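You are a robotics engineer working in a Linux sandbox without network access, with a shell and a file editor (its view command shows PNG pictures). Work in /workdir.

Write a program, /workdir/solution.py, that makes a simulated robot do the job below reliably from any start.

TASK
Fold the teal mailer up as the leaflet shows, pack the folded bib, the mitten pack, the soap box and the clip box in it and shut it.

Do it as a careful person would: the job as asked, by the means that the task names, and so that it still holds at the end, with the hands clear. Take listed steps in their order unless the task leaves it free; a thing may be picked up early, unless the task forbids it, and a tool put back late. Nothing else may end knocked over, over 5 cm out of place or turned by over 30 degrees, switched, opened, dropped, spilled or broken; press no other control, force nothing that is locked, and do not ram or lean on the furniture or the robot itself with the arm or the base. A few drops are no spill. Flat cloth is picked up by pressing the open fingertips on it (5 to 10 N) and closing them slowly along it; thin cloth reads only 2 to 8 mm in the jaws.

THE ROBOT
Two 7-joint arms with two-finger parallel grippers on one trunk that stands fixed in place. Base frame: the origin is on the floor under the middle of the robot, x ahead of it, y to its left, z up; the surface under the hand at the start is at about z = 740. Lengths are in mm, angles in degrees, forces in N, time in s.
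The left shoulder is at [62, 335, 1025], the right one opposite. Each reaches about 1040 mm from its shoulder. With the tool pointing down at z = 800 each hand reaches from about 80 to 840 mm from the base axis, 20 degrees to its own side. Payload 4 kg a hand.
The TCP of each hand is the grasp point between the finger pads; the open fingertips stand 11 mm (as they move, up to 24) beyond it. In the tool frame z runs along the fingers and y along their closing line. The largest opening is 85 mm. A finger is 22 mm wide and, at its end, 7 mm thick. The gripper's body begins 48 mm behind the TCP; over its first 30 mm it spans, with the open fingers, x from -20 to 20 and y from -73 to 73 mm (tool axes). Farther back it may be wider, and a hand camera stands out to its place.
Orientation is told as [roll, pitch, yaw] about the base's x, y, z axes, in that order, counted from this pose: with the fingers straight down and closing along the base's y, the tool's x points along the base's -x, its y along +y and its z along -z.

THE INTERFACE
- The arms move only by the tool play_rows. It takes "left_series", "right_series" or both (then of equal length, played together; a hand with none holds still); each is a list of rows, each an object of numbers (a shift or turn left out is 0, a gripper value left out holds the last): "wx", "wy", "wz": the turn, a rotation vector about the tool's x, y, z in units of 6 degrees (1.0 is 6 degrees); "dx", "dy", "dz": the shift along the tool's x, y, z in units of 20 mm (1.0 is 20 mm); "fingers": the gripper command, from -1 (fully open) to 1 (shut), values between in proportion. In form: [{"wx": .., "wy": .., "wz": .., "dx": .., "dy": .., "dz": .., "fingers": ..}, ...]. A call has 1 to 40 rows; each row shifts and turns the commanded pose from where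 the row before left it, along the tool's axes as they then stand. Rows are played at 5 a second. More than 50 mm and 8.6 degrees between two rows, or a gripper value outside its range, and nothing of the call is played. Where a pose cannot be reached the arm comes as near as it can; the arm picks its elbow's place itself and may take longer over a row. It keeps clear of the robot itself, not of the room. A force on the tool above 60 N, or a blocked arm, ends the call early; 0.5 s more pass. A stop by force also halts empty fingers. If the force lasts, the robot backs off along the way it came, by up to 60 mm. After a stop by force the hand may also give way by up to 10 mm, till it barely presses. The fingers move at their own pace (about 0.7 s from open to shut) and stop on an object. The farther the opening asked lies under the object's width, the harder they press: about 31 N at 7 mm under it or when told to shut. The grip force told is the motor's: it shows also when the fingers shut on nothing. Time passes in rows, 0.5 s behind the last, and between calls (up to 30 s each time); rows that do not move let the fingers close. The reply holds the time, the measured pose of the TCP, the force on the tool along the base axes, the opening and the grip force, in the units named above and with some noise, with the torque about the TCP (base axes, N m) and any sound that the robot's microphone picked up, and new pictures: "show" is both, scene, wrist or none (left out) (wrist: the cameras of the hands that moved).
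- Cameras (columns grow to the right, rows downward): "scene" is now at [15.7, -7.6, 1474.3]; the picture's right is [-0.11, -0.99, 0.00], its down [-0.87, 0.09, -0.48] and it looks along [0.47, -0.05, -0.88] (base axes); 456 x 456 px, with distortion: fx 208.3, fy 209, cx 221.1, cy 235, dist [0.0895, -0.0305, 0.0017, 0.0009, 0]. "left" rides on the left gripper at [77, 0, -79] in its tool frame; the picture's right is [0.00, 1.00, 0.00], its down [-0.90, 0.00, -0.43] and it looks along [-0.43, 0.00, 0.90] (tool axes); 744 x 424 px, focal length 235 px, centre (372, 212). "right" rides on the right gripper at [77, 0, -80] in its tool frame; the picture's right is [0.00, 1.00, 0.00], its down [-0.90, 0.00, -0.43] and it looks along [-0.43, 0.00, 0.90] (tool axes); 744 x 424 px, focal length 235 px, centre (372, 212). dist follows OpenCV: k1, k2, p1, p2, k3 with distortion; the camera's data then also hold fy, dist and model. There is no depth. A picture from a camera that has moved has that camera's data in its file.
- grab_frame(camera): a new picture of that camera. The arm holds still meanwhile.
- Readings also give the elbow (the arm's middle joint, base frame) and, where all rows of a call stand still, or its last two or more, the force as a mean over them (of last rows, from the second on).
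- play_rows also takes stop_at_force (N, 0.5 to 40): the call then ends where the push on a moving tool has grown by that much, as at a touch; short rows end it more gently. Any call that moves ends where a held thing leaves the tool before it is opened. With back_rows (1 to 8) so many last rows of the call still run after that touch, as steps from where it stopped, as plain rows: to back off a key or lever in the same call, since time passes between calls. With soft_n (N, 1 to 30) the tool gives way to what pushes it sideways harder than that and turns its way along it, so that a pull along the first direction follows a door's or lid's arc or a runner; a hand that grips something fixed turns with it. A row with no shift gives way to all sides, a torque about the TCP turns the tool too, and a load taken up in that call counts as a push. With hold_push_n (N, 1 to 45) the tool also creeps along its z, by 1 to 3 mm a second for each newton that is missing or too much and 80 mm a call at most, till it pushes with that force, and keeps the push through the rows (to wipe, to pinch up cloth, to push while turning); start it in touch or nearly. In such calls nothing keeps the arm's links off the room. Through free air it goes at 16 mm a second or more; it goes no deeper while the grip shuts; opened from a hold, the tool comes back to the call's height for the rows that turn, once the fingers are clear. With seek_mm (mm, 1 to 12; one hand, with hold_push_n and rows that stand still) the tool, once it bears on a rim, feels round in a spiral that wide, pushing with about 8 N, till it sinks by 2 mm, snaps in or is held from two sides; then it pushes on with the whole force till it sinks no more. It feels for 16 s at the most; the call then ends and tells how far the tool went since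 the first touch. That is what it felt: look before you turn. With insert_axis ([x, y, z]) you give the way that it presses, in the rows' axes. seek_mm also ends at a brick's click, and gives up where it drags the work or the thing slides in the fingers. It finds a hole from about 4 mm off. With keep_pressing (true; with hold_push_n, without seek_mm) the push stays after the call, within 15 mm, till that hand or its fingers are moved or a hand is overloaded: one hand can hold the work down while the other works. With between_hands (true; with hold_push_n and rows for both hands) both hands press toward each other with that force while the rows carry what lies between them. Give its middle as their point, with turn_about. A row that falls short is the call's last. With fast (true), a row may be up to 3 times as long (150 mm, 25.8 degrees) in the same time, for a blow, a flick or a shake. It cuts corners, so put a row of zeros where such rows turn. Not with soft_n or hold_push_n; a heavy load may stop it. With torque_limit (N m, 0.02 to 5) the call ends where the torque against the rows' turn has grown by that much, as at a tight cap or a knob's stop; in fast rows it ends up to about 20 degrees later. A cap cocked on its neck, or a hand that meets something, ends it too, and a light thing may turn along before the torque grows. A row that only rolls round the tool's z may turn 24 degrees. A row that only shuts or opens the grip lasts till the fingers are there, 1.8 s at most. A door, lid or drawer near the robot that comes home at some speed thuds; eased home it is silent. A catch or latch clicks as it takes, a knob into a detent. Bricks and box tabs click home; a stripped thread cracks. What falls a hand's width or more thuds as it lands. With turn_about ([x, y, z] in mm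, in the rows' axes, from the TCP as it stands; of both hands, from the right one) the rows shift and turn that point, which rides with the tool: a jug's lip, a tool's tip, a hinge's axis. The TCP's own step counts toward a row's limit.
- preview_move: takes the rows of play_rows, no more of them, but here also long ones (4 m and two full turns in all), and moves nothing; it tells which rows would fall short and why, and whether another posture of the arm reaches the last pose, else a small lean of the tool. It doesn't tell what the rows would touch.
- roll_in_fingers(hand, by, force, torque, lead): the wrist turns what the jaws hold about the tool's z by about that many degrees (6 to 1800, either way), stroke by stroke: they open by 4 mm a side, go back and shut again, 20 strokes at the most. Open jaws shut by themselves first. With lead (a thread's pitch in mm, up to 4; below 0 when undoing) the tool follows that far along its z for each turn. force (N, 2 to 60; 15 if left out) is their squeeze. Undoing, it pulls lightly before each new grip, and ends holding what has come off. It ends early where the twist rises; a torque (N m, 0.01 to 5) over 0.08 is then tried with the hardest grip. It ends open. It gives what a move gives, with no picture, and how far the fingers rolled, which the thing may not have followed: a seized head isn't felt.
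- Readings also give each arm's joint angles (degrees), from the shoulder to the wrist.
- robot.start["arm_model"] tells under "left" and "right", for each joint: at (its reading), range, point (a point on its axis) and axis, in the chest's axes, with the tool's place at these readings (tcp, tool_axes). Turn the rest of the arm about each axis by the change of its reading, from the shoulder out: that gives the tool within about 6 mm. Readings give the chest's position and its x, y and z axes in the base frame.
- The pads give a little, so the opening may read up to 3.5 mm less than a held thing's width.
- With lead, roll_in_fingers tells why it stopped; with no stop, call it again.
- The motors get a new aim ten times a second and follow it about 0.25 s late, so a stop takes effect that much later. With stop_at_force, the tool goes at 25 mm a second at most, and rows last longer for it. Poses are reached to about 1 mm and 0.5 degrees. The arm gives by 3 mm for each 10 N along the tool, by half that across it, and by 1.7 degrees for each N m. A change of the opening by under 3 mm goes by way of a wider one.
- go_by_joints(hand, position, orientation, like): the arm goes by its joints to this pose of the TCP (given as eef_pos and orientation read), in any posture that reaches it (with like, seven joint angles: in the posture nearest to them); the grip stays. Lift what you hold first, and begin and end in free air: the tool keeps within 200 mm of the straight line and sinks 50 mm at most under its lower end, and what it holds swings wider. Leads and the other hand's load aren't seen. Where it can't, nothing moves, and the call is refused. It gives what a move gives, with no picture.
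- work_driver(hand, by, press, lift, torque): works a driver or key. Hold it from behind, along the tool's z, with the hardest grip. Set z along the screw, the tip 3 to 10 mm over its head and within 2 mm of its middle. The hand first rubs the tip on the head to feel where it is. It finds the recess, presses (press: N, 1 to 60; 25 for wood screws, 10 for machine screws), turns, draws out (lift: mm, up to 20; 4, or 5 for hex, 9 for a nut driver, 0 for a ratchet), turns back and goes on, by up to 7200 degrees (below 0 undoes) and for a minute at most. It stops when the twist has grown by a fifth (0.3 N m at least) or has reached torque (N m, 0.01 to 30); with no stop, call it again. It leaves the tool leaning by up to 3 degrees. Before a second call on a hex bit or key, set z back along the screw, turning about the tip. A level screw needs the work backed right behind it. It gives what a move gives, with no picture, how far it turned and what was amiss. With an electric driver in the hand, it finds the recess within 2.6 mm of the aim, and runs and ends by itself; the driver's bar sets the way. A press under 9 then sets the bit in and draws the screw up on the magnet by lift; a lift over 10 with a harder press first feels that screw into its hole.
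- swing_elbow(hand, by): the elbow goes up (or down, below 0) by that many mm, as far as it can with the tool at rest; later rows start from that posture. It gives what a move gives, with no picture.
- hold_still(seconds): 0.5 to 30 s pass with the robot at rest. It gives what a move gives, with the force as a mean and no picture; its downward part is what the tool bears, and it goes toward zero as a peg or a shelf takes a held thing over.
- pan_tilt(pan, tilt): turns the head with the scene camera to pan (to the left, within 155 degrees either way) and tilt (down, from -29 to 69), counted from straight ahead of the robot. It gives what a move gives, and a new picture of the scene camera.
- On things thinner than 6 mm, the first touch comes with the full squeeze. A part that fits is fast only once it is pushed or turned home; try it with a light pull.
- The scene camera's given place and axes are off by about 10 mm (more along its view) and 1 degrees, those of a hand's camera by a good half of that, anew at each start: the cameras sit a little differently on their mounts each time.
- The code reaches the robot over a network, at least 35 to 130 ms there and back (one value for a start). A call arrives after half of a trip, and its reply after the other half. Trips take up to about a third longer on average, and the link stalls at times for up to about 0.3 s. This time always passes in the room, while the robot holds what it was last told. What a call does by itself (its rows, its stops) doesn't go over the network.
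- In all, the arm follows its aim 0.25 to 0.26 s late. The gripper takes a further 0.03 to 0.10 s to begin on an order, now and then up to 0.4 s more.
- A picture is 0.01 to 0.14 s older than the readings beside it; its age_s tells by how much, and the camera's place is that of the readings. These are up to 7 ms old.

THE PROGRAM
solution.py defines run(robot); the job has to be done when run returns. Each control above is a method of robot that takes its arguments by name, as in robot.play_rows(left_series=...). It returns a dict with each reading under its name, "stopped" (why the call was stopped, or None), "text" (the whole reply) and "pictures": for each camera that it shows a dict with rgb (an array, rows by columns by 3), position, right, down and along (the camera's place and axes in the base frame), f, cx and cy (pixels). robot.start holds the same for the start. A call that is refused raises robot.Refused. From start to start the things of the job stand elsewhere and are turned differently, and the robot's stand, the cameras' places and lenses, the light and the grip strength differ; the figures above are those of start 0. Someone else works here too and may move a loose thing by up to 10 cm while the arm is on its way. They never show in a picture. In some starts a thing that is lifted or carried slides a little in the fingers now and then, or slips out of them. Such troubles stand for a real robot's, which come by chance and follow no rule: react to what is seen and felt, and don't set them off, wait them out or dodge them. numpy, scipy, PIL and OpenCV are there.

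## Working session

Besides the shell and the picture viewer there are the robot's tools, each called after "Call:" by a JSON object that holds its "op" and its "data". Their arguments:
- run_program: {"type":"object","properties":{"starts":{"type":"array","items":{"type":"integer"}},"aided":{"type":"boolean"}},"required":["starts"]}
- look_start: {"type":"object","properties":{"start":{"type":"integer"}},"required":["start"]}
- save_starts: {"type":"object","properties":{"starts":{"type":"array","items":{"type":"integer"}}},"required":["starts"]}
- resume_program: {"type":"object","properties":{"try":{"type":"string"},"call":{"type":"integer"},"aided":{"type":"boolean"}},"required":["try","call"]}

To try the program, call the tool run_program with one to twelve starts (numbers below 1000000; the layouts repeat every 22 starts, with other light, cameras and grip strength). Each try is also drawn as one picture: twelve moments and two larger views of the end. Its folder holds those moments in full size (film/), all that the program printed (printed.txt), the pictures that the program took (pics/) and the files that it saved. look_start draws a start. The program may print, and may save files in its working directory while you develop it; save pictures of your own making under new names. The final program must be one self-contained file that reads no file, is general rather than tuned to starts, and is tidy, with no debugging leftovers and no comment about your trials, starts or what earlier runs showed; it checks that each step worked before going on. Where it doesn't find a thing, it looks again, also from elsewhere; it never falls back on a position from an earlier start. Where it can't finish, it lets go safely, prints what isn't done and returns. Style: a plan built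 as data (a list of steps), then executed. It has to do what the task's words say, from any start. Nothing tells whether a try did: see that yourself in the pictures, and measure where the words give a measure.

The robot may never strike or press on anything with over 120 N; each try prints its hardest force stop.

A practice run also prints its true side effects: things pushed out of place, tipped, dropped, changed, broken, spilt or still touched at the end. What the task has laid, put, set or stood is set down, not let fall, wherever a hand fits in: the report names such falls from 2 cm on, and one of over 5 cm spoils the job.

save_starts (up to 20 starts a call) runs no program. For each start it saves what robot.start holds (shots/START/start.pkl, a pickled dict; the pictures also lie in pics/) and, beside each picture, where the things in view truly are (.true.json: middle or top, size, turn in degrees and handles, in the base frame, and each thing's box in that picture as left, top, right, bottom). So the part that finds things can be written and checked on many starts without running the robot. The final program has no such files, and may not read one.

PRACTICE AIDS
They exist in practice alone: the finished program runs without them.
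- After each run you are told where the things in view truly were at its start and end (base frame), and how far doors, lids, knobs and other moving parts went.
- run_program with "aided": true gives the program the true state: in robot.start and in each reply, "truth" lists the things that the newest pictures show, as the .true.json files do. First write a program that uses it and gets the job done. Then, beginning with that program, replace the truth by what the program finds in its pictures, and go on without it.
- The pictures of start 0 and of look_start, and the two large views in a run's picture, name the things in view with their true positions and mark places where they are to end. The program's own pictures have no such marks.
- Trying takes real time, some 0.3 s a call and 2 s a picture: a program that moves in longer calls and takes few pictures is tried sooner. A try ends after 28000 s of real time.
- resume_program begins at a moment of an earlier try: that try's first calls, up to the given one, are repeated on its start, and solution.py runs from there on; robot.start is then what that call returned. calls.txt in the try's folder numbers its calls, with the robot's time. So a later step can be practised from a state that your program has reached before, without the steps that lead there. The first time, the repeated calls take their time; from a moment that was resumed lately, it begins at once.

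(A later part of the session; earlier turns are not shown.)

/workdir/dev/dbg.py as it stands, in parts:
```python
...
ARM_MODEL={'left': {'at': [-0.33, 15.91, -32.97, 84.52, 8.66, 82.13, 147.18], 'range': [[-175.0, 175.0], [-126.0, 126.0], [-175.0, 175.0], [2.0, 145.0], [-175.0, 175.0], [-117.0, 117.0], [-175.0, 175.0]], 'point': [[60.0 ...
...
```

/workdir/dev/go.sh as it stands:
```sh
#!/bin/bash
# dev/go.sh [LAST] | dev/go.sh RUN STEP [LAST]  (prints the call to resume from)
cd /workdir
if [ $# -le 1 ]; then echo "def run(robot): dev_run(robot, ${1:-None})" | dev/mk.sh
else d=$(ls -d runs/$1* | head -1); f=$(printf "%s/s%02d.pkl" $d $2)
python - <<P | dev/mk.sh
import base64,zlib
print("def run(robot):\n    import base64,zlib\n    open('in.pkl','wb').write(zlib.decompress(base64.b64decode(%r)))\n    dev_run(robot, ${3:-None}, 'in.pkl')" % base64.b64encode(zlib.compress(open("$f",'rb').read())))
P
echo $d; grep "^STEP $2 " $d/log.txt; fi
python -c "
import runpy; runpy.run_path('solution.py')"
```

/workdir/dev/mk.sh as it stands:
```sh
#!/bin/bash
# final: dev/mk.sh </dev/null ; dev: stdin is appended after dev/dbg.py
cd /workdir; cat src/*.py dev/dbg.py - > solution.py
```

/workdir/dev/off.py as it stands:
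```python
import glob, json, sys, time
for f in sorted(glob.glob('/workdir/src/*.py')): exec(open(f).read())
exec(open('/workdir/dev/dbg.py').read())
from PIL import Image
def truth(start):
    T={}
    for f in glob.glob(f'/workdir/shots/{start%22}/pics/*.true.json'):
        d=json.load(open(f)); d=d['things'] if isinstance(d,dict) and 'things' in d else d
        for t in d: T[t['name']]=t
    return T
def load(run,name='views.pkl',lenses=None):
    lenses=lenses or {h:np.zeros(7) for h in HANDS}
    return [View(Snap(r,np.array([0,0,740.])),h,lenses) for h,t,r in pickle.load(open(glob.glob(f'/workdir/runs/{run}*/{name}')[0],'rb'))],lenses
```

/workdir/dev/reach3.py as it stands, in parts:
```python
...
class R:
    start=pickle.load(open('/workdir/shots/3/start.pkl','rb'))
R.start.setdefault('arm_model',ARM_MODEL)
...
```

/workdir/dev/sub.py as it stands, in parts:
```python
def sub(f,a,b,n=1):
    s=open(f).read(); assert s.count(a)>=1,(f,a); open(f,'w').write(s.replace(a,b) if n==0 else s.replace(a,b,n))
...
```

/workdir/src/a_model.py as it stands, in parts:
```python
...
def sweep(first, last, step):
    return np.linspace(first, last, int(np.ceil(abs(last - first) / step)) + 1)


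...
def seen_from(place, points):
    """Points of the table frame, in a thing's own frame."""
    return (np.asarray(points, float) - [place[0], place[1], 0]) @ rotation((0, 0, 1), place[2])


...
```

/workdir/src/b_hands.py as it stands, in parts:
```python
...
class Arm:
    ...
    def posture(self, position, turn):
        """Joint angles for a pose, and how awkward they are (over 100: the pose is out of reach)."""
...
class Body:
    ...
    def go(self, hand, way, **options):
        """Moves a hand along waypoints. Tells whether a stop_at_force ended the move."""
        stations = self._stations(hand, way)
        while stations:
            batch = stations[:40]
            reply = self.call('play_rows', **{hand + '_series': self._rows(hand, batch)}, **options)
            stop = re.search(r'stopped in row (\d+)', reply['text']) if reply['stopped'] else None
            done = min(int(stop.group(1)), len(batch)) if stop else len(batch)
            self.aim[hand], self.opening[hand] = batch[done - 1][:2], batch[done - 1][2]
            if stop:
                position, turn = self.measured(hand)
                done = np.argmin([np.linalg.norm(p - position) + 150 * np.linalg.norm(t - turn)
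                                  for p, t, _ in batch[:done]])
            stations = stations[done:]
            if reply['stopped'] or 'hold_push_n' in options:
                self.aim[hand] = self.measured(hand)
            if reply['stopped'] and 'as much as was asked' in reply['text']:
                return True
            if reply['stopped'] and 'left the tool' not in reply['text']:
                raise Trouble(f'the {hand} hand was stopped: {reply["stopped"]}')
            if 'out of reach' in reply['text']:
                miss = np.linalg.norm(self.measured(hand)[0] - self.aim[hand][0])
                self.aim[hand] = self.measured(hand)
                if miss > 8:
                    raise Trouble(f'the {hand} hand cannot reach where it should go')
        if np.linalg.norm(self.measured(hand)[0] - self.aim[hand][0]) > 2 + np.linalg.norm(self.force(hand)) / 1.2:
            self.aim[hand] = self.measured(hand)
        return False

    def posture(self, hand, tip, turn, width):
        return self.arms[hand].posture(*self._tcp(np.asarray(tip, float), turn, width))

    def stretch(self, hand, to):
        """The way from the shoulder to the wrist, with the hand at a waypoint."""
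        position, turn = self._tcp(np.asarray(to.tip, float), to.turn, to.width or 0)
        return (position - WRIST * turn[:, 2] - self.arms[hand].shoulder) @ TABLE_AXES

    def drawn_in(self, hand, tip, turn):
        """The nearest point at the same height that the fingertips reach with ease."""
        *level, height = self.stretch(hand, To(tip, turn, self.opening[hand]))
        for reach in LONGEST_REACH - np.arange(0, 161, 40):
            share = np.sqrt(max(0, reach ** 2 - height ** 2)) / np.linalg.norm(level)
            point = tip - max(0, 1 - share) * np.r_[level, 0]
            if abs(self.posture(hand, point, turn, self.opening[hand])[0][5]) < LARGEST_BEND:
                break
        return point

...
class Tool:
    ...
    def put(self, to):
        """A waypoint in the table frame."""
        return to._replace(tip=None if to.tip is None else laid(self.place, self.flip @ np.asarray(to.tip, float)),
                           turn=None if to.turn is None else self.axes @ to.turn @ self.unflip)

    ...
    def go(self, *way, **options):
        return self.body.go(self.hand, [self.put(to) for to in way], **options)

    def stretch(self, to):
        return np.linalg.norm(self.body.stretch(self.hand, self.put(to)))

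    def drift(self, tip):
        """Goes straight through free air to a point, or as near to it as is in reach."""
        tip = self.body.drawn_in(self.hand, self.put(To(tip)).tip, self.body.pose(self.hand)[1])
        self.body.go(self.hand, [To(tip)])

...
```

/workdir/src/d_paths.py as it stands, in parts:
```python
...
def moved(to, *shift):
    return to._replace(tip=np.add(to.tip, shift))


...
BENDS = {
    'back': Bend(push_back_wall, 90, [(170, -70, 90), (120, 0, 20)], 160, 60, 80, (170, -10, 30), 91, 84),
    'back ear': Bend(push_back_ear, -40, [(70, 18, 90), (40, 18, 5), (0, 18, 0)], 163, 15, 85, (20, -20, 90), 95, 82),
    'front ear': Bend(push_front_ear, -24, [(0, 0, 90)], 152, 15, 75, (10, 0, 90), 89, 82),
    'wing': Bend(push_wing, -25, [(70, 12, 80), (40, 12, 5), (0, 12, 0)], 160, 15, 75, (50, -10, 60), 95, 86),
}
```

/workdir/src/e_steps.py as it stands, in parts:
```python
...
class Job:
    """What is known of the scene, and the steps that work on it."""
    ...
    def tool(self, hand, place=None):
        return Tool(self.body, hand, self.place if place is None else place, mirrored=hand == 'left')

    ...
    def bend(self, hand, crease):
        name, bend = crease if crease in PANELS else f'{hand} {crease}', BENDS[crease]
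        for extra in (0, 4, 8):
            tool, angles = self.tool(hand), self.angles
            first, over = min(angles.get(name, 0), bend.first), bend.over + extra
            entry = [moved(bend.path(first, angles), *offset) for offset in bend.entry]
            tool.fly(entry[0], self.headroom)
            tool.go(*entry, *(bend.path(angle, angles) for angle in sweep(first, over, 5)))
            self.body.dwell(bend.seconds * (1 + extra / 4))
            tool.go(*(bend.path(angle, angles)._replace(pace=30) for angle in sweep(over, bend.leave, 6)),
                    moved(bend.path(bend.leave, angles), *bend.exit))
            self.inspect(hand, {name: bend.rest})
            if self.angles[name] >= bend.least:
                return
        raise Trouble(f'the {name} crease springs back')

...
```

```bash
cd /workdir; sed -n 76,143p runs/071_start25/log.txt | cut -c1-200; for s in 66 67 68 70; do grep "FIT" runs/071_start$s/log.txt | grep "LBE" | head -2 | cut -c1-160; done
```

```text
STEP 4 crease the front and back walls call 81 real 537s
82 355s go_b l tip[151.2  86.7 150. ] F[-0.8 -0.1  0. ] w85.3 j7 -4 oF[-0.5  0.5  0. ] 
83 356s play l tip[93.3 99.7 54.1] F[0.6 0.3 0.4] w85.3 j7 -11 oF[-0.4  0.6 -0.7] 
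84 357s play l tip[91.9 99.2 16.4] F[ 1.5  0.4 -0.1] w85.3 j7 -12 oF[-0.  -0.4 -0.7] 
85 360s play l tip[92.5 98.9  6.3] F[ 1.8 -0.4  1.8] w85.3 j7 -13 oF[-0.1  0.5 -0.5] stopped in row 10 (left hand): the force on the tool changed by as much as was asked; the commanded pose now lies o
86 361s play l tip[ 92.7 101.3   6. ] F[ 0.5 -5.9 16.7] w85.7 j7 -13 oF[-0.4 -0.2 -0.9] 
87 365s go_b r tip[170.4  35.9 290.7] F[-0.2 -0.2  0. ] w85.2 j7 145 oF[-0.8 -7.1 18. ] 
   88 FIT True sup 0.98/676 [264.  479.7 -44.8] err[ 0.  -1.3  0.2] t0  (0.6s)
89 367s play r tip[170.   34.6 290.6] F[-0.4 -0.3 -0.3] w50.4 j7 146 oF[ 0.5 -5.6 17.7] 
90 377s go_b r tip[  79.7 -109.6  149.9] F[0.1 0.6 0.5] w50.4 j7 -44 oF[-0.4 -5.7 17.2] 
91 386s play r tip[ 81.6 -13.4 153.1] F[-0.4 -1.3 -1.9] w50.7 j7 -29 oF[ 0.  -3.7 17.1] 
92 387s play r tip[ 80.4 -20.1 141.7] F[-0.2 -1.6  0.7] w4.4 j7 -32 oF[-1.1 -1.8 18.2] 
93 388s play r tip[ 80.6 -21.  141.4] F[ 0.8 -3.5  1.8] w3.4 j7 -33 oF[-0.4 -0.9 17.2] 
94 390s play r tip[ 80.6 -21.  141.4] F[ 1.4 -5.   2.1] w3.4 j7 -33 oF[ 0.1 -0.1 17. ] 
95 391s play r tip[ 81.3 -10.6 146.2] F[ 1.8 -7.1 -2.1] w3.4 j7 -15 oF[-2.1  5.8 15.5] 
96 393s play r tip[ 80.1 -43.6 102.9] F[-1.1  2.2  1.5] w3.9 j7 21 oF[ 0.5 -3.6 19.4] 
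97 394s play l tip[ 92.2 101.8   6.4] F[0.1 0.1 5.3] w85.6 j7 -11 oF[-3.   1.1  1.7] 
98 396s play l tip[153.   99.4  77.7] F[-0.1 -0.  -0.4] w85.1 j7 -5 oF[-0.6 -0.1  2. ] 
99 398s play l tip[298.1  52.7 200.6] F[-0.2 -0.2  0.4] w85.1 j7 8 oF[-1.1  0.4  1.8] 
100 399s play r tip[ 80.7 -60.2  55.2] F[ 0.1 -0.6  1.7] w3.1 j7 14 oF[-0.6  0.3 -0.5] 
101 406s play r tip[ 82.4 -78.7  40. ] F[ 2.2 -0.5  5.4] w3.1 j7 -81 oF[-0.7  0.1  0.4] 
102 412s go_b l tip[258.8 -31.1 150. ] F[ 0.1 -0.5 -0.3] w85.1 j7 -89 oF[0.5 0.8 3.9] 
103 413s play l tip[201.6   0.1  53. ] F[1.1 0.4 1. ] w85.1 j7 -93 oF[ 0.6 -0.2  5.5] 
104 414s play l tip[201.9  -0.1  15.5] F[-0.5 -0.6  0.4] w85.1 j7 -94 oF[-0.4 -0.4  5.6] 
105 417s play l tip[202.7   0.2   2.7] F[0. 0. 1.] w85.1 j7 -94 oF[-0.4  0.5  0.5] stopped in row 12 (left hand): the force on the tool changed by as much as was asked; the commanded pose now lies on 
106 419s play l tip[202.8   0.9   2. ] F[ 0.5 -7.4 21.4] w85.6 j7 -94 oF[-0.1  0.6 -1. ] 
107 421s play r tip[  80.6 -112.4  103.3] F[-0.  -0.4 -0.8] w39.8 j7 -59 oF[-0.4 -5.5 21.6] 
108 423s play r tip[  81.7 -111.8  150.5] F[-0.2 -0.2  0.9] w39.8 j7 -43 oF[-0.6 -5.5 21.8] 
109 424s play r tip[  82.8 -112.2  149.2] F[ 0.8  0.8 -0.9] w84.7 j7 -45 oF[ 0.4 -6.2 21.5] 
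110 434s go_b r tip[170.4  36.4 290.4] F[-0.1 -0.7  0.5] w84.7 j7 152 oF[-0.1 -5.4 22.2] 
   111 FIT True sup 0.97/705 [285.2 453.8 -44.6] err[ 0.2 -1.2  0.4] t0 Fr=55/55 Ba=23/23 (3.3s)
STEP 5 stand the back and front walls up call 110 real 629s
112 440s play r tip[166.3  33.3 290.4] F[-0.3 -0.3  0. ] w0.0 j7 152 oF[-0.2 -5.1 22.2] 
113 447s go_b r tip[201.6 241.4 158.6] F[-0.1  0.5 -0.4] w0.0 j7 28 oF[-0.5 -5.4 21.3] 
114 456s play r tip[34.3 27.7 35.8] F[ 0.2  3.  11. ] w0.0 j7 31 oF[ 0.9 -4.2 21.6] 
115 457s play r tip[33.9 26.4 32.1] F[ 1.4  3.7 20.7] w0.0 j7 31 oF[ 0.7 -4.2 21.7] 
118 524s play r tip[199.7 106.4 242.2] F[-0.  -0.3  0.1] w0.0 j7 27 oF[ 1.9 -3.7 20.9] 
119 526s play r tip[199.8 107.  242. ] F[-0.9  0.2  0. ] w85.3 j7 27 oF[ 0.7 -4.6 21.8] 
120 533s go_b r tip[169.6  36.9 290. ] F[-0.4  0.4 -0.1] w85.3 j7 152 oF[ 0.9 -3.4 20.7] 
   121 FIT True sup 0.89/480 [281.1 449.1 -46.4] err[ 0.1 -0.9  0.6] t0 Fr=55/55 Ba=89/88 LBE=0/-14 (7.6s)
122 540s play r tip[167.4  49.2 290.6] F[ 0.7 -0.1 -0.9] w55.7 j7 152 oF[ 1.3 -4.4 20.4] 
123 556s go_b r tip[ 74.1 -85.  289. ] F[-0.1 -0.3  0.6] w55.7 j7 -146 oF[ 1.1 -4.6 21.7] 
124 558s play r tip[ 75.  -86.1  25.3] F[-1.2  0.2 -0.3] w55.7 j7 -161 oF[ 0.5 -4.1 20.9] 
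125 561s play r tip[ 75.6 -51.3  37.1] F[ 0.1 -0.5 -1.1] w19.7 j7 -151 oF[ 1.2 -4.1 21.2] 
126 562s play r tip[ 75.6 -58.8  37.1] F[-1.8  2.6  0.5] w3.4 j7 -153 oF[ 1.  -3.8 20.2] 
127 563s play r tip[ 75.6 -59.2  37.1] F[-3.3  0.5  1.2] w2.9 j7 -153 oF[ 0.2 -3.3 20.3] 
128 564s play r tip[ 75.6 -59.   37.1] F[-2.1  0.2  0.6] w2.9 j7 -153 oF[ 0.6 -3.7 20.5] 
129 565s play l tip[208.    0.9   2.3] F[-0.2 -1.3  4.2] w85.5 j7 -93 oF[-1.3 -0.3  2.9] 
130 566s play l tip[224.5  -5.6  14.2] F[1.1 0.4 0. ] w85.2 j7 -92 oF[0.1 0.3 0.6] stopped in row 3 (left hand): the held thing left the tool; the commanded pose is now the measured one
131 568s play l tip[262.  -19.3  77.3] F[-0.3  0.2  0. ] w85.2 j7 -90 oF[0.3 0.9 1.3] 
132 570s play l tip[249.6 -85.2 293.3] F[0.3 0.6 0.6] w85.2 j7 -89 oF[ 0.8 -0.2  0.9] 
133 581s go_b l tip[287.9 -94.7 290.3] F[-0.3  0.2  0.1] w85.2 j7 98 oF[-0.   0.1  1.3] 
134 586s play r tip[54.3 54.2 38.3] F[-0.6 -0.3  0.8] w2.9 j7 -107 oF[ 0.5 -0.8 -0.2] 
135 588s go_b l tip[184.7  20.2 289.8] F[-0.5 -0.1  0.2] w85.2 j7 131 oF[0.  0.4 0.3] 
   136 FIT True sup 0.96/462 [282.3 508.   -0. ] err[ 0.3  0.  -0. ] t1 Fr=91/89 Ba=82/82 RBE=-18/-13 LBE=-17 (2.4s)
STEP 6 fold the left back ear in call 135 real 791s
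137 593s play l tip[187.6  21.4 290.9] F[ 0.7 -0.2  0.1] w0.0 j7 131 oF[-0.3 -0.7  0.4] 
138 596s go_b l tip[197.4 116.2 285.9] F[0.  1.3 0. ] w0.0 j7 88 oF[ 0.  -0.8  0.8] 
139 606s play l tip[111.2  21.8  37.2] F[ 0.8 -0.2  1.2] w0.0 j7 132 oF[ 0.9  0.6 -0.3] 
140 610s play l tip[62.6 44.8 41.7] F[ 0.6 -0.1 -0.6] w0.0 j7 110 oF[-0.2  0.3  1.1] 
142 630s play l tip[136.6   4.  126. ] F[ 0.2 -0.1 -0.7] w0.0 j7 135 oF[0.4 0.6 0.4] 
143 632s play l tip[134.6   2.7 285.9] F[ 0.6 -0.2  0.2] w0.0 j7 115 oF[-0.2  0.4  0.7] 
144 634s play l tip[135.5   3.5 285.1] F[ 0.3  0.5 -0.3] w85.3 j7 116 oF[-1.5  0.1  1.6] 
145 638s go_b l tip[186.5  20.4 290.3] F[ 0.9  1.4 -0.4] w85.3 j7 130 oF[-0.2 -0.2  0.6] 
   146 FIT True sup 0.98/486 [282.2 507.4  -0.1] err[ 0.2 -0.6 -0.1] t1 Fr=91/89 Ba=71/72 RBE=-15/-13 LBE=88 (3.3s)
STEP 7 fold the left front ear in call 145 real 851s
147 644s play l tip[185.9  19.7 290.5] F[-0.  -0.5 -0.1] w0.0 j7 131 oF[-0.7 -0.7  0.5] 
148 649s go_b l tip[134.  -89.9 276.5] F[-0.3  0.7  0.1] w0.0 j7 43 oF[-0.7  0.8  0.6] 
   116 FIT True sup 0.89/474 [  3.9 509.9  -1.2] err[-0.1 -0.1 -0.2] t0 Fr=55/55 Ba=89/88 LBE=0/-14 (3.8s)
   136 FIT True sup 0.97/533 [  3.7 508.3  -1.4] err[ 0.7 -0.7 -0.4] t0 Fr=91/90 Ba=76/76 RBE=-16/-14 LBE=89 (2.3s)
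   104 FIT True sup 0.87/476 [-35.6 507.3  -0.6] err[-0.6  0.3 -0.6] t0 Fr=55/54 Ba=90/89 LBE=0/-16 (3.9s)
   124 FIT True sup 0.98/541 [-35.3 507.7  -0.7] err[-0.3  0.7  0.3] t0 Fr=90/89 Ba=77/77 RBE=-17/-16 LBE=88 (3.6s)
   90 FIT True sup 0.86/452 [-56.2 509.6  -1. ] err[ 0.8 -0.4  0. ] t0 Fr=55/54 Ba=93/92 LBE=0/-25 (4.1s)
   110 FIT True sup 0.99/501 [-58.3 510.5  -0.9] err[-0.3  0.5  0.1] t1 Fr=90/89 Ba=79/79 RBE=-27/-25 LBE=89 (2.2s)
   107 FIT True sup 0.87/491 [  5.1 510.2  -1. ] err[0.1 0.2 0. ] t0 Fr=55/54 Ba=89/88 LBE=0/-14 (7.7s)
   127 FIT True sup 0.98/541 [  5.  509.7  -1.1] err[ 1.   0.7 -0.1] t1 Fr=90/89 Ba=75/75 RBE=-15/-13 LBE=89 (2.3s)
```

```bash
cd /workdir; cat dev/sub.py; python - <<'P'
exec(open('dev/sub.py').read())
sub(B,"if miss > 8:","if miss > 25:")
P
timeout 300 python dev/dry.py 3 2>&1 | cut -c1-220 | tail -60
```

```text
def sub(f,a,b,n=1):
    s=open(f).read(); assert s.count(a)>=1,(f,a); open(f,'w').write(s.replace(a,b) if n==0 else s.replace(a,b,n))
def between(f,a,b,new):
    s=open(f).read(); i=s.index(a); j=s.index(b,i+1); open(f,'w').write(s[:i]+new+s[j:])
A,B,V,D,E,F=['/workdir/src/'+n+'.py' for n in 'a_model b_hands c_vision d_paths e_steps f_plan'.split()]
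12 pass the front wall to the right hand [280. 511.  -0.]
13 raise the left side wall [280. 511.  -0.]
14 roll the left side wall in [280. 511.  -0.]
    rows roll_side/true_back_wall 1 ('left', 723, 0, (), [197.0, 652.0, 228.0]) 
15 pass the front wall to the left hand [280. 511.  -0.]
16 roll the right side wall in [280. 511.  -0.]
    rows roll_side 26 ('right', 482, 0, ('j7=-172',), [418.0, 511.0, 123.0]) ('right', 458, 0, ('j7=-174',), [368.0, 511.0, 42.0])
    rows roll_side 3 ('right', 458, 0, ('j7=-174',), [372.0, 511.0, 39.0]) ('right', 458, 0, ('j7=-174',), [372.0, 511.0, 39.0])
    rows roll_side/<lambda>/seat_tabs 13 ('right', 457, 0, ('j7=-174',), [372.0, 511.0, 37.0]) ('right', 458, 0, ('j7=-173',), [380.0, 511.0, 38.0])
    rows <lambda>/seat_tabs/grip 1 ('right', 458, 0, ('j7=-173',), [380.0, 511.0, 38.0]) 
    rows roll_side/<lambda>/seat_tabs 9 ('right', 458, 0, ('j7=-173',), [380.0, 511.0, 36.0]) ('right', 458, 0, ('j7=-173',), [380.0, 511.0, 35.0])
    rows roll_side/<lambda>/seat_tabs 11 ('right', 458, 0, ('j7=-173',), [380.0, 511.0, 35.0]) ('right', 473, 0, ('j7=-173',), [380.0, 511.0, 109.0])
    rows roll_side/<lambda>/seat_tabs 1 ('right', 470, 0, ('j7=-173',), [380.0, 511.0, 98.0]) 
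    rows <lambda>/seat_tabs/touch 1 ('right', 467, 0, ('j7=-173',), [380.0, 511.0, 83.0]) 
    rows roll_side/<lambda>/seat_tabs 1 ('right', 470, 0, ('j7=-173',), [380.0, 511.0, 98.0]) 
    rows <lambda>/seat_tabs/touch 1 ('right', 467, 0, ('j7=-173',), [380.0, 511.0, 83.0]) 
    rows roll_side/<lambda>/seat_tabs 1 ('right', 470, 0, ('j7=-173',), [380.0, 511.0, 98.0]) 
    rows <lambda>/seat_tabs/touch 1 ('right', 467, 0, ('j7=-173',), [380.0, 511.0, 83.0]) 
    rows seat_tabs/rise/drift 3 ('right', 473, 0, ('j7=-173',), [380.0, 511.0, 107.0]) ('right', 488, 0, ('j7=-173',), [380.0, 511.0, 154.0])
    rows fly/rise/drift 6 ('right', 498, 0, ('j7=-173',), [380.0, 511.0, 180.0]) ('right', 565, 0, ('j7=-173',), [380.0, 511.0, 312.0])
    rows roll_side/view/fly 4 ('right', 565, 0, ('j7=-173',), [380.0, 511.0, 313.0]) ('right', 558, 0, ('j7=-173',), [380.0, 511.0, 299.0])
17 let go of the front wall [280. 511.  -0.]
18 pack the folded bib [280. 511.  -0.]
    rows fly/rise/drift 4 ('right', 460, 0, ('j7=-173',), [254.0, 497.0, 219.0]) ('right', 512, 0, ('j7=-173',), [254.0, 497.0, 309.0])
    rows in_mailer/view/fly 2 ('right', 510, 0, ('j7=-173',), [254.0, 498.0, 305.0]) ('right', 507, 0, ('j7=-172',), [254.0, 499.0, 299.0])
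    rows pack/push_out 4 ('left', 727, 0, (), [285.0, 499.0, 128.0]) ('GAP', 107)
    rows pack/push_out 28 ('left', 733, 0, (), [293.0, 507.0, 97.0]) ('GAP', 116)
    rows pack/push_out 4 ('GAP', 120) ('GAP', 134)
19 pack the mitten pack [280. 511.  -0.]
    rows pack/set_aside 6 ('right', 349, 0, ('j5=174',), [625.0, 523.0, 60.0]) ('right', 475, 0, ('j5=175',), [684.0, 562.0, 63.0])
    rows pack/set_aside/set_down 10 ('right', 475, 0, ('j5=175',), [684.0, 562.0, 58.0]) ('right', 475, 0, ('j5=175',), [684.0, 562.0, 23.0])
    rows pack/set_aside/set_down 8 ('right', 476, 0, ('j5=175',), [684.0, 564.0, 21.0]) ('right', 476, 0, ('j5=174',), [684.0, 564.0, 46.0])
    rows pack/pick/retire 5 ('right', 477, 0, ('j5=174',), [684.0, 564.0, 68.0]) ('right', 426, 0, ('j5=172',), [639.0, 534.0, 91.0])
    rows fly/rise/drift 1 ('right', 507, 0, ('j7=-173',), [306.0, 497.0, 309.0]) 
    rows in_mailer/view/fly 2 ('right', 505, 0, ('j7=-173',), [306.0, 498.0, 305.0]) ('right', 502, 0, ('j7=-172',), [306.0, 499.0, 299.0])
    rows pack/push_out 3 ('GAP', 128) ('GAP', 108)
    rows pack/push_out 14 ('GAP', 108) ('GAP', 117)
    rows pack/push_out 3 ('GAP', 121) ('GAP', 130)
20 pack the soap box [280. 511.  -0.]
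    rows pack 6 ('right', 367, 0, ('j7=-174',), [315.0, 501.0, 108.0]) ('right', 390, 0, ('j7=-173',), [281.0, 532.0, 69.0])
    rows pack/set_down 4 ('right', 389, 0, ('j7=-172',), [281.0, 532.0, 64.0]) ('right', 386, 0, ('j7=-172',), [281.0, 532.0, 50.0])
    rows pack/set_down 3 ('right', 387, 0, ('j7=-172',), [281.0, 533.0, 51.0]) ('right', 389, 0, ('j7=-172',), [281.0, 533.0, 64.0])
    rows pack 3 ('right', 382, 0, ('j7=-173',), [281.0, 521.0, 84.0]) ('right', 371, 0, ('j7=-174',), [281.0, 496.0, 124.0])
    rows fly/rise/drift 6 ('right', 382, 0, ('j7=-175',), [281.0, 496.0, 154.0]) ('right', 466, 0, ('j7=-175',), [281.0, 496.0, 303.0])
    rows in_mailer/view/fly 1 ('right', 464, 0, ('j7=-174',), [281.0, 497.0, 299.0]) 
21 pack the clip box [280. 511.  -0.]
22 hold the front wall [280. 511.  -0.]
23 fold the left wing in [280. 511.  -0.]
24 let go of the front wall [280. 511.  -0.]
25 hold the front wall [280. 511.  -0.]
26 fold the right wing in [280. 511.  -0.]
    rows bend 4 ('right', 706, 0, ('j6=115',), [474.0, 582.0, 257.0]) ('right', 722, 0, ('j6=117',), [481.0, 616.0, 197.0])
27 bend the tuck flap [280. 511.  -0.]
    rows bend_tuck 32 ('GAP', 132) ('GAP', 126)
    rows bend_tuck 4 ('GAP', 125) ('GAP', 125)
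    rows fly/rise/drift 3 ('GAP', 123) ('GAP', 133)
    rows inspect/view/fly 2 ('GAP', 131) ('GAP', 129)
28 let go of the front wall [280. 511.  -0.]
29 shut the lid [280. 511.  -0.]
    rows shut_lid 8 ('right', 264, 0, ('j4=143',), [315.0, 470.0, 111.0]) ('right', 275, 0, ('j7=173',), [315.0, 464.0, 100.0])
```

```bash
cd /workdir; dev/go.sh 071_start25 9
```

```text
runs/071_start25
STEP 9 fold the right back ear in call 167 real 962s
```

Call:
{"op": "resume_program", "data": {"try": "071_start25", "call": 167, "aided": true}}

```text
start 25: the program ran to its end; ended at 741 s after 3 calls; force stops 0; side effects: gift mailer front is still touched; picture: runs/072_start25/film.png
truly, at the start (base frame, mm): teal mailer middle [507.0, -370.0, 741.0], turned -140.0 degrees; folded bib middle [701.0, -105.0, 748.0], turned -30.0 degrees; teal mailer inside top [510.0, -373.0, 743.0], turned -140.0 degrees; mitten pack middle [888.0, -422.0, 748.0], turned 55.0 degrees; clip box middle [278.0, -568.0, 748.0], turned 51.0 degrees; teal mailer right lid wing middle [535.0, -585.0, 741.0], turned to 0.0 degrees (shut 90.0, open 0.0); teal mailer right back ear middle [467.0, -521.0, 741.0], turned to 0.0 degrees (shut 90.0, open 0.0); teal mailer right outer wall middle [403.0, -456.0, 741.0], turned to -0.0 degrees (shut 90.0, open 0.0); teal mailer lid middle [624.0, -511.0, 741.0], turned to -0.0 degrees (shut 90.0, open 0.0); teal mailer right wall top middle [376.0, -478.0, 741.0], turned to 0.0 degrees (shut 90.0, open 0.0); teal mailer back wall middle [566.0, -441.0, 741.0], turned to -0.0 degrees (shut 90.0, open 0.0); teal mailer right inner wall middle [350.0, -500.0, 741.0], turned to 0.0 degrees (shut 90.0, open 0.0); teal mailer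 tuck flap middle [679.0, -577.0, 741.0], turned to -0.0 degrees (shut 90.0, open 0.0); teal mailer left front ear middle [547.0, -219.0, 741.0], turned to -0.0 degrees (shut 90.0, open 0.0); teal mailer right front ear middle [352.0, -381.0, 741.0], turned to -0.0 degrees (shut 90.0, open 0.0); mailer leaflet middle [716.0, -790.0, 873.0], turned -136.0 degrees
truly, at the end (base frame, mm): teal mailer middle [508.0, -278.0, 743.0], turned -90.0 degrees; folded bib middle [572.0, -689.0, 748.0], turned -90.0 degrees; teal mailer inside top [512.0, -278.0, 744.0], turned -90.0 degrees; mitten pack middle [888.0, -422.0, 748.0], turned 55.0 degrees; clip box middle [278.0, -568.0, 748.0], turned 51.0 degrees; teal mailer left front ear middle [474.0, -179.0, 775.0], turned to 92.4 degrees (shut 90.0, open 0.0); teal mailer front wall middle [447.0, -278.0, 776.0], turned to 88.3 degrees (shut 90.0, open 0.0); teal mailer right lid wing middle [585.0, -393.0, 863.0], turned to 0.3 degrees (shut 90.0, open 0.0); teal mailer left back ear middle [546.0, -180.0, 775.0], turned to 94.2 degrees (shut 90.0, open 0.0); teal mailer left outer wall middle [508.0, -143.0, 743.0], turned to 0.1 degrees (shut 90.0, open 0.0); teal mailer left wall top middle [508.0, -108.0, 743.0], turned to -0.1 degrees (shut 90.0, open 0.0); teal mailer right back ear middle [586.0, -401.0, 770.0], turned to -29.9 degrees (shut 90.0, open 0.0); teal mailer back wall middle [573.0, -278.0, 773.0], turned to 83.4 degrees (shut 90.0, open 0.0); teal mailer left lid wing middle [585.0, -162.0, 863.0], turned to 0.1 degrees (shut 90.0, open 0.0); teal mailer left inner wall middle [508.0, -74.0, 743.0], turned to 0.2 degrees (shut 90.0, open 0.0); teal mailer lid middle [585.0, -278.0, 862.0], turned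 to 0.4 degrees (shut 90.0, open 0.0)
truly, parts that move: teal mailer right lid wing turns from 90 (shut) to 0 (open) degrees: 0 at the start, 0 to 0.3 on the way, 0.3 at the end; teal mailer right back ear turns from 90 (shut) to 0 (open) degrees: 0 at the start, -55.2 to 0.3 on the way, -29.9 at the end; teal mailer right outer wall turns from 90 (shut) to 0 (open) degrees: -0 at the start, -0 to 1.5 on the way, 0.1 at the end; teal mailer lid turns from 90 (shut) to 0 (open) degrees: -0 at the start, -0.2 to 1.4 on the way, 0.4 at the end; teal mailer right wall top turns from 90 (shut) to 0 (open) degrees: 0 at the start, 0 to 0 on the way, -0 at the end; teal mailer back wall turns from 90 (shut) to 0 (open) degrees: -0 at the start, -0 to 155 on the way, 83.4 at the end; teal mailer right inner wall turns from 90 (shut) to 0 (open) degrees: 0 at the start, 0 to 0 on the way, -0 at the end; teal mailer tuck flap turns from 90 (shut) to 0 (open) degrees: -0 at the start, -0 to 1 on the way, 0.8 at the end
9 fold the right back ear in TROUBLE the right hand cannot reach where it should go
```

```bash
cd /workdir; cat runs/072_start25/log.txt | cut -c1-400; cat runs/072_start25/calls.txt | tail -5 | cut -c1-400
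```

```text
STEP 9 fold the right back ear in call 167 real 0s
168 734s play r tip[171.2  37.3 289.9] F[ 0.2 -0.9 -0.2] w0.1 j7 164 oF[0.1 0.2 0.9] 
169 738s go_b r tip[145.   35.8 277.6] F[ 0.1 -0.2  0.4] w0.1 j7 121 oF[-0.8  0.1  0.2] 
170 741s play r tip[189.8 106.8 125.6] F[ 0.   0.2 -0.3] w0.1 j7 122 oF[-0.3  0.9  0.2] right hand out of reach, approached as far as the arm can: row 7 (row 7: joint 6 at its end (1 is at the shoulder); short by 27.0 mm and 0.0 degrees)
TROUBLE the right hand cannot reach where it should go
166 717.8 s play_rows
167 731.6 s go_by_joints
168 733.6 s play_rows
169 737.8 s go_by_joints
170 740.9 s play_rows
```

View /workdir/runs/072_start25/film.png

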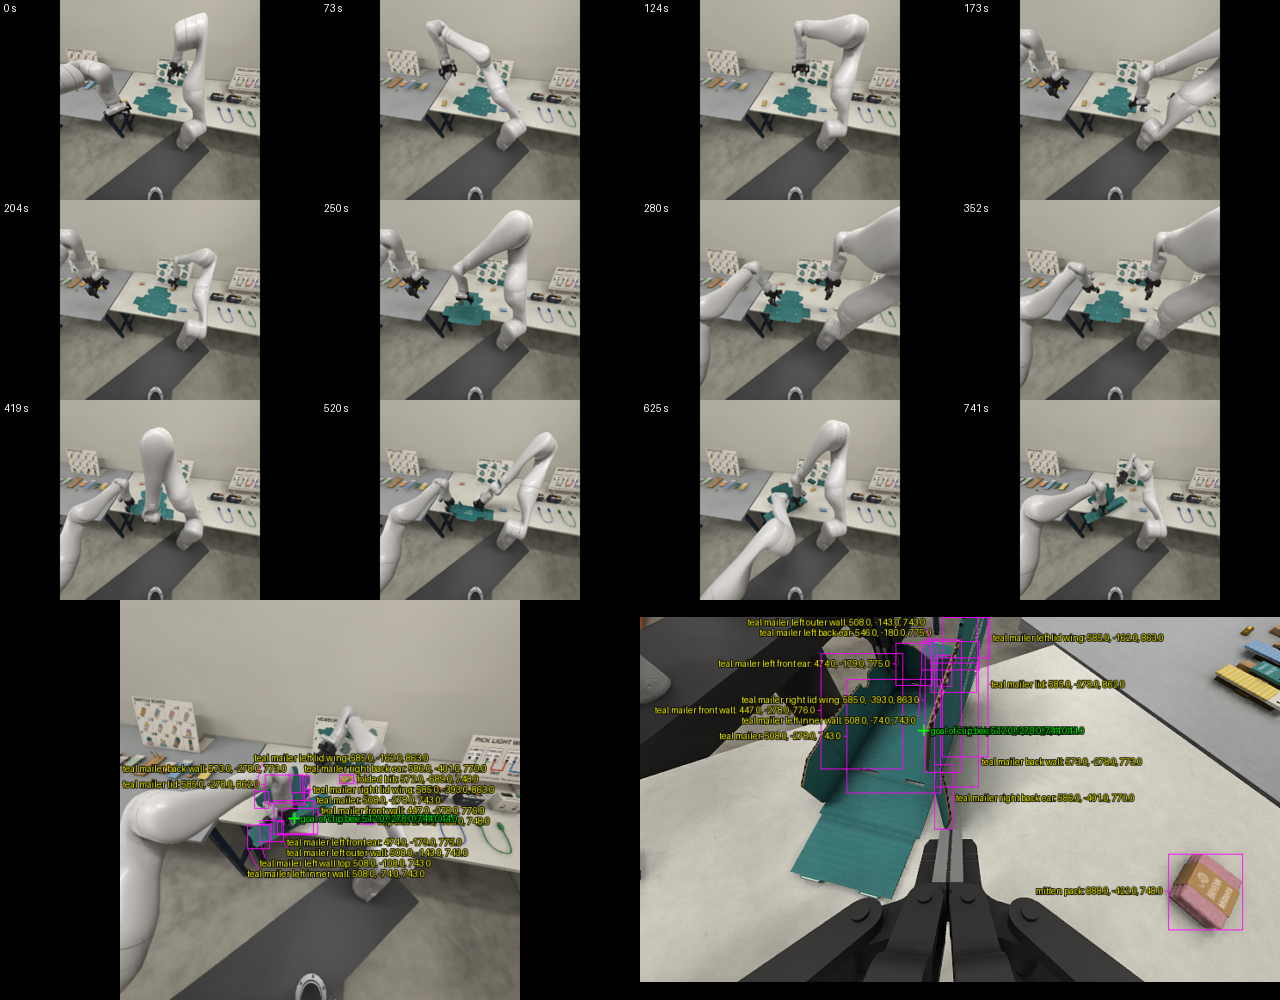

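```bash
cd /workdir; cat dev/dry.py | head -80
```

```text
"""kinematic dry run: python dev/dry.py LAYOUT"""
exec(open('/workdir/dev/replay.py').read())
LAY=int(sys.argv[1]); st=pickle.load(open(f'/workdir/shots/{LAY}/start.pkl','rb')); st.setdefault('arm_model',ARM_MODEL)
class Mock:
    class Refused(Exception): pass
    def __init__(s):
        s.start=st; s.r={k:v for k,v in st.items() if k!='pictures'}; s.r['text']=''
        s.arms={h:Arm(st['arm_model'][h],np.array(st['chest position'])) for h in HANDS}
        s.q={h:np.array(st[h+'_joint angles'],float) for h in HANDS}; s.notes=[]
        s.p={h:(np.array(st[h+'_eef_pos'],float),Rotation.from_euler('xyz',st[h+'_orientation'],degrees=True).as_matrix()@TOOL_AT_REST) for h in HANDS}
    def track(s,h,p,R):
        a=s.arms[h]; q=s.q[h]
        for _ in range(25):
            e,J=a._miss(q,p,R)
            if abs(e).max()<3e-4: break
            free=np.ones(7)
            for _ in range(3):
                Jf=J*free; d=np.degrees(Jf.T@np.linalg.solve(Jf@Jf.T+1e-3*np.eye(6),e))
                free=free*~(((q+d)>a.range[:,1])|((q+d)<a.range[:,0]))
            q=np.clip(q+d*min(1,15/max(abs(d).max(),1e-9)),*a.range.T)
        s.q[h]=q; s.p[h]=(p,R); d=np.linalg.norm(p-WRIST*R[:,2]-a.shoulder)
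        lim=[f'j{i+1}={q[i]:.0f}' for i in range(7) if min(q[i]-a.range[i,0],a.range[i,1]-q[i])<3]
        err=np.linalg.norm(e[:3])*300+np.degrees(np.linalg.norm(e[3:]))
        if d>722 or d<255 or err>1.5 or lim: s.notes.append((h,round(d),round(err),tuple(lim),((p-[0,0,740])@TABLE_AXES).round().tolist()))
        s.r[h+'_eef_pos']=p.tolist(); s.r[h+'_orientation']=Rotation.from_matrix(R@TOOL_AT_REST).as_euler('xyz',degrees=True).tolist(); s.r[h+'_joint angles']=q.tolist()
        w=[s.p[k][0]-np.outer([0,100,200,300],s.p[k][1][:,2]) for k in HANDS]; gap=np.linalg.norm(w[0][:,None]-w[1],axis=-1).min()
        if gap<135: s.notes.append(('GAP',round(gap)))
    def play_rows(s,**k):
        for h in HANDS:
            for row in k.get(h+'_series',[]):
                p,R=s.p[h]; g=lambda *n:np.array([row.get(x,0) for x in n])
                s.track(h,p+R@g('dx','dy','dz')*20,R@Rotation.from_rotvec(g('wx','wy','wz')*6,degrees=True).as_matrix())
                if 'fingers' in row: s.r[h+'_width']=(1-row['fingers'])*42.5
        s.flush('rows'); return dict(s.r)
    def go_by_joints(s,hand,position,orientation,like):
        s.q[hand]=np.array(like); s.track(hand,np.array(position),Rotation.from_euler('xyz',orientation,degrees=True).as_matrix()@TOOL_AT_REST); s.flush('jump'); return dict(s.r)
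    def hold_still(s,seconds): return dict(s.r)
    def flush(s,what):
        if s.notes:
            fr=[f.name for f in traceback.extract_stack()[:-2] if f.name not in('go','call','<module>','jump')]
            print('   ',what,'/'.join(fr[-3:]),len(s.notes),s.notes[0],s.notes[-1] if len(s.notes)>1 else '')
        s.notes=[]
robot=Mock(); job=Job(robot); T=truth(LAY)
job.place=tplace(T['teal mailer']); job.goods={n:tplace(T[n]) if n in T else np.array([693,205,130.]) for n in GOODS}
job.edge=np.array([264,402.3,-45]) if LAY==3 else np.array([job.place[0],float(sys.argv[2]),0])
e=seen_from(job.edge,TABLE_GRID); job.bare=(e[...,1]>0)&(e[...,1]<560)&(e[...,0]>(-375 if LAY==3 else -520))&(e[...,0]<600)&~((abs(e[...,0])<200)&(e[...,1]>440))
if LAY==3: job.bare=pickle.load(open('/workdir/dev/bare3.pkl','rb'))
View=lambda *a:None
def fitted(s,views,place,expected): s.angles={**s.angles,**expected}; return True
Job.fitted=fitted; Job.holds=lambda s,g:True
Card.fit=lambda s,v,p,a,*x,**k:(p,a); Card.support=lambda *a:np.ones(99)
def touch(s,tip,force): s.go(To(s.tip+(np.asarray(tip)-s.tip)*0.6)); return True
Tool.touch=touch
def grip(s,width=0):
    s.go(To(width=width)); return 9 if traceback.extract_stack()[-2].name=='seat_tabs' else width or 3
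Tool.grip=grip
st_=Job.seat_tabs; Job.seat_tabs=staticmethod(lambda t:st_(t) or True)
def find_good(views,name,frame,reach,floor=0):
    if floor:
        sl=SLOTS[name]; spot=sl.place if 'push_out' in [f.name for f in traceback.extract_stack()] else sl.spot
        return np.r_[laid(job.place,[*spot,0])[:2],job.place[2]+90-sl.jaws],1
    return job.goods[name],1
for i,(what,step,*a) in list(enumerate(PLAN))[1:]:
    print(i,what,job.place.round(),*( [job.station,job.home,job.goods] if i==2 else []))
    if i in(14,): job.angles['back']=80
    if i==16: job.angles['back']=80
    step(job,*a)
job.clear_hands()
```

```bash
cd /workdir; cat > /tmp/j6.py <<'P'
exec(open('/workdir/dev/replay.py').read())
st=pickle.load(open('/workdir/shots/3/start.pkl','rb')); st.setdefault('arm_model',ARM_MODEL)
class R: start=st
job=Job(R); d=pickle.load(open('runs/071_start25/s09.pkl','rb')); job.__dict__.update(d['job']); print(job.place,job.angles, job.body.origin, d['body']['origin'])
job.body.opening['right']=0
def show(hand,to,tag=''):
    t=job.tool(hand); w=t.put(to); q,c=job.body.posture(hand,w.tip,w.turn,to.width or 0)
    print(tag,np.round(to.tip),round(t.stretch(to)),q.round(),round(c), seen_from(job.place,job.body.drawn_in(hand,w.tip,w.turn)).round())
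for crease,angs in (('back ear',{'back':73}),('back ear',{'back':85}),('wing',{})):
    b=BENDS[crease]; print(crease,angs)
    for o in b.entry: show('right',moved(b.path(b.first,angs),*o),'entry')
    for a in (b.first,-10,20,50): show('right',b.path(a,angs),a)
P
python /tmp/j6.py
```

```text
[282.1 507.3   0.1] {'back': np.float64(72.98293268417181), 'front': np.float64(90.06480697208549), 'left back ear': np.float64(89.56660400588044), 'right back ear': np.float64(-15.371352748962737), 'left front ear': np.float64(93.11066143947511)} [  0.   0. 740.] [  0.    0.  740.1]
back ear {'back': 73}
entry [198. 117. 103.] 739 [-32.  91. -34.   2.  -9. 117. 123.] 1900 [183.  94. 103.]
entry [168. 117.  18.] 726 [-35.  90. -29.  16. -10. 110. 129.] 1 [161. 105.  18.]
entry [128. 117.  13.] 707 [-35.  85. -30.  31. -11.  99. 129.] 0 [128. 117.  13.]
-40 [128.  99.  13.] 691 [-37.  82. -30.  39. -11.  95. 131.] 0 [128.  99.  13.]
-10 [140.  85.  17.] 678 [-41.  79. -31.  45. -10.  92. 134.] 1 [140.  85.  17.]
20 [145.  66.  23.] 620 [-51.  74. -37.  64.  -9.  75. 146.] 1 [145.  66.  23.]
50 [138.  44.  29.] 537 [-63.  69. -45.  86.  -6.  53. 157.] 1 [138.  44.  29.]
back ear {'back': 85}
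entry [197. 115. 110.] 738 [-32.  89. -34.   2.  -9. 117. 123.] 1834 [183.  93. 110.]
entry [167. 115.  25.] 723 [-35.  88. -29.  18. -11. 109. 129.] 0 [161. 105.  25.]
entry [127. 115.  20.] 704 [-35.  83. -30.  32. -11.  99. 129.] 0 [127. 115.  20.]
-40 [127.  97.  20.] 688 [-38.  81. -30.  40. -11.  95. 130.] 0 [127.  97.  20.]
-10 [141.  80.  22.] 673 [-41.  78. -31.  46. -10.  91. 134.] 0 [141.  80.  22.]
20 [145.  61.  23.] 616 [-52.  74. -37.  65.  -9.  74. 147.] 1 [145.  61.  23.]
50 [138.  39.  25.] 533 [-63.  70. -45.  87.  -6.  52. 158.] 1 [138.  39.  25.]
wing {}
entry [198. 100. 203.] 731 [-28.  73. -26.   5.  -1. 117. 124.] 2749 [171.  45. 203.]
entry [168. 100. 128.] 702 [-31.  68. -24.  34.  -3. 105. 126.] 1 [168. 100. 128.]
entry [128. 100. 123.] 685 [-29.  65. -25.  42.  -4.  99. 124.] 0 [128. 100. 123.]
-25 [128.  88. 123.] 674 [-31.  63. -25.  46.  -4.  97. 125.] 0 [128.  88. 123.]
-10 [134.  78. 123.] 665 [-32.  62. -25.  50.  -4.  95. 126.] 1 [134.  78. 123.]
20 [138.  43. 121.] 622 [-39.  56. -28.  64.  -5.  85. 132.] 1 [138.  43. 121.]
50 [130.  22. 117.] 584 [-43.  52. -30.  74.  -6.  77. 136.] 1 [130.  22. 117.]
```

```bash
cd /workdir; python - <<'P'
exec(open('dev/sub.py').read())
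sub(E,"""            tool.go(*entry, *(bend.path(angle, angles) for angle in sweep(first, over, 5)))""","""            tool.drift(entry[0].tip)
            tool.go(*entry[1:], *(bend.path(angle, angles) for angle in sweep(first, over, 5)))""")
sub(B,"np.arange(0, 161, 40)","np.arange(0, 161, 20)")
P
dev/go.sh 071_start25 9
```

```text
runs/071_start25
STEP 9 fold the right back ear in call 167 real 962s
```

Call:
{"op": "resume_program", "data": {"try": "071_start25", "call": 167, "aided": true}}

```text
start 25: the program ran to its end; ended at 1184 s after 149 calls; force stops 0; side effects: gift mailer front is still touched; picture: runs/073_start25/film.png
truly, at the start (base frame, mm): teal mailer middle [507.0, -370.0, 741.0], turned -140.0 degrees; folded bib middle [701.0, -105.0, 748.0], turned -30.0 degrees; teal mailer inside top [510.0, -373.0, 743.0], turned -140.0 degrees; mitten pack middle [888.0, -422.0, 748.0], turned 55.0 degrees; clip box middle [278.0, -568.0, 748.0], turned 51.0 degrees; teal mailer right lid wing middle [535.0, -585.0, 741.0], turned to 0.0 degrees (shut 90.0, open 0.0); teal mailer right back ear middle [467.0, -521.0, 741.0], turned to 0.0 degrees (shut 90.0, open 0.0); teal mailer right outer wall middle [403.0, -456.0, 741.0], turned to -0.0 degrees (shut 90.0, open 0.0); teal mailer lid middle [624.0, -511.0, 741.0], turned to -0.0 degrees (shut 90.0, open 0.0); teal mailer right wall top middle [376.0, -478.0, 741.0], turned to 0.0 degrees (shut 90.0, open 0.0); teal mailer back wall middle [566.0, -441.0, 741.0], turned to -0.0 degrees (shut 90.0, open 0.0); teal mailer right inner wall middle [350.0, -500.0, 741.0], turned to 0.0 degrees (shut 90.0, open 0.0); teal mailer tuck flap middle [679.0, -577.0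, 741.0], turned to -0.0 degrees (shut 90.0, open 0.0); teal mailer left front ear middle [547.0, -219.0, 741.0], turned to -0.0 degrees (shut 90.0, open 0.0); teal mailer right front ear middle [352.0, -381.0, 741.0], turned to -0.0 degrees (shut 90.0, open 0.0); mailer leaflet middle [716.0, -790.0, 873.0], turned -136.0 degrees
truly, at the end (base frame, mm): teal mailer middle [511.0, -278.0, 742.0], turned -90.0 degrees; folded bib middle [572.0, -689.0, 748.0], turned -90.0 degrees; teal mailer inside top [515.0, -278.0, 743.0], turned -90.0 degrees; mitten pack middle [888.0, -422.0, 748.0], turned 55.0 degrees; clip box middle [278.0, -568.0, 748.0], turned 51.0 degrees; teal mailer right front ear middle [477.0, -377.0, 772.0], turned to 91.0 degrees (shut 90.0, open 0.0); teal mailer front wall middle [450.0, -278.0, 773.0], turned to 88.6 degrees (shut 90.0, open 0.0); teal mailer right outer wall middle [511.0, -405.0, 762.0], turned to 40.5 degrees (shut 90.0, open 0.0); teal mailer right wall top middle [511.0, -432.0, 785.0], turned to 0.9 degrees (shut 90.0, open 0.0); teal mailer right back ear middle [547.0, -378.0, 773.0], turned to 89.1 degrees (shut 90.0, open 0.0); teal mailer right inner wall middle [511.0, -457.0, 808.0], turned to 0.9 degrees (shut 90.0, open 0.0); teal mailer back wall middle [574.0, -278.0, 773.0], turned to 86.4 degrees (shut 90.0, open 0.0); teal mailer right lid wing middle [579.0, -393.0, 864.0], turned to 0.2 degrees (shut 90.0, open 0.0); teal mailer lid middle [579.0, -278.0, 863.0], turned to 0.6 degrees (shut 90.0, open 0.0); teal mailer left front ear middle [477.0, -179.0, 772.0], turned to 92.5 degrees (shut 90.0, open 0.0); teal mailer left lid wing middle [577.0, -162.0, 864.0], turned to 6.0 degrees (shut 90.0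, open 0.0)
truly, parts that move: teal mailer right lid wing turns from 90 (shut) to 0 (open) degrees: 0 at the start, 0 to 0.3 on the way, 0.2 at the end; teal mailer right back ear turns from 90 (shut) to 0 (open) degrees: 0 at the start, -29.9 to 150.7 on the way, 89.1 at the end; teal mailer right outer wall turns from 90 (shut) to 0 (open) degrees: -0 at the start, -0 to 41.9 on the way, 40.5 at the end; teal mailer lid turns from 90 (shut) to 0 (open) degrees: -0 at the start, -0 to 0.8 on the way, 0.6 at the end; teal mailer right wall top turns from 90 (shut) to 0 (open) degrees: 0 at the start, 0 to 8 on the way, 0.9 at the end; teal mailer back wall turns from 90 (shut) to 0 (open) degrees: -0 at the start, -0 to 92.2 on the way, 86.4 at the end; teal mailer right inner wall turns from 90 (shut) to 0 (open) degrees: 0 at the start, 0 to 7.1 on the way, 0.9 at the end; teal mailer tuck flap turns from 90 (shut) to 0 (open) degrees: -0 at the start, -0 to 0.6 on the way, 0.6 at the end
14 roll the left side wall in TROUBLE the left side wall does not lock
```

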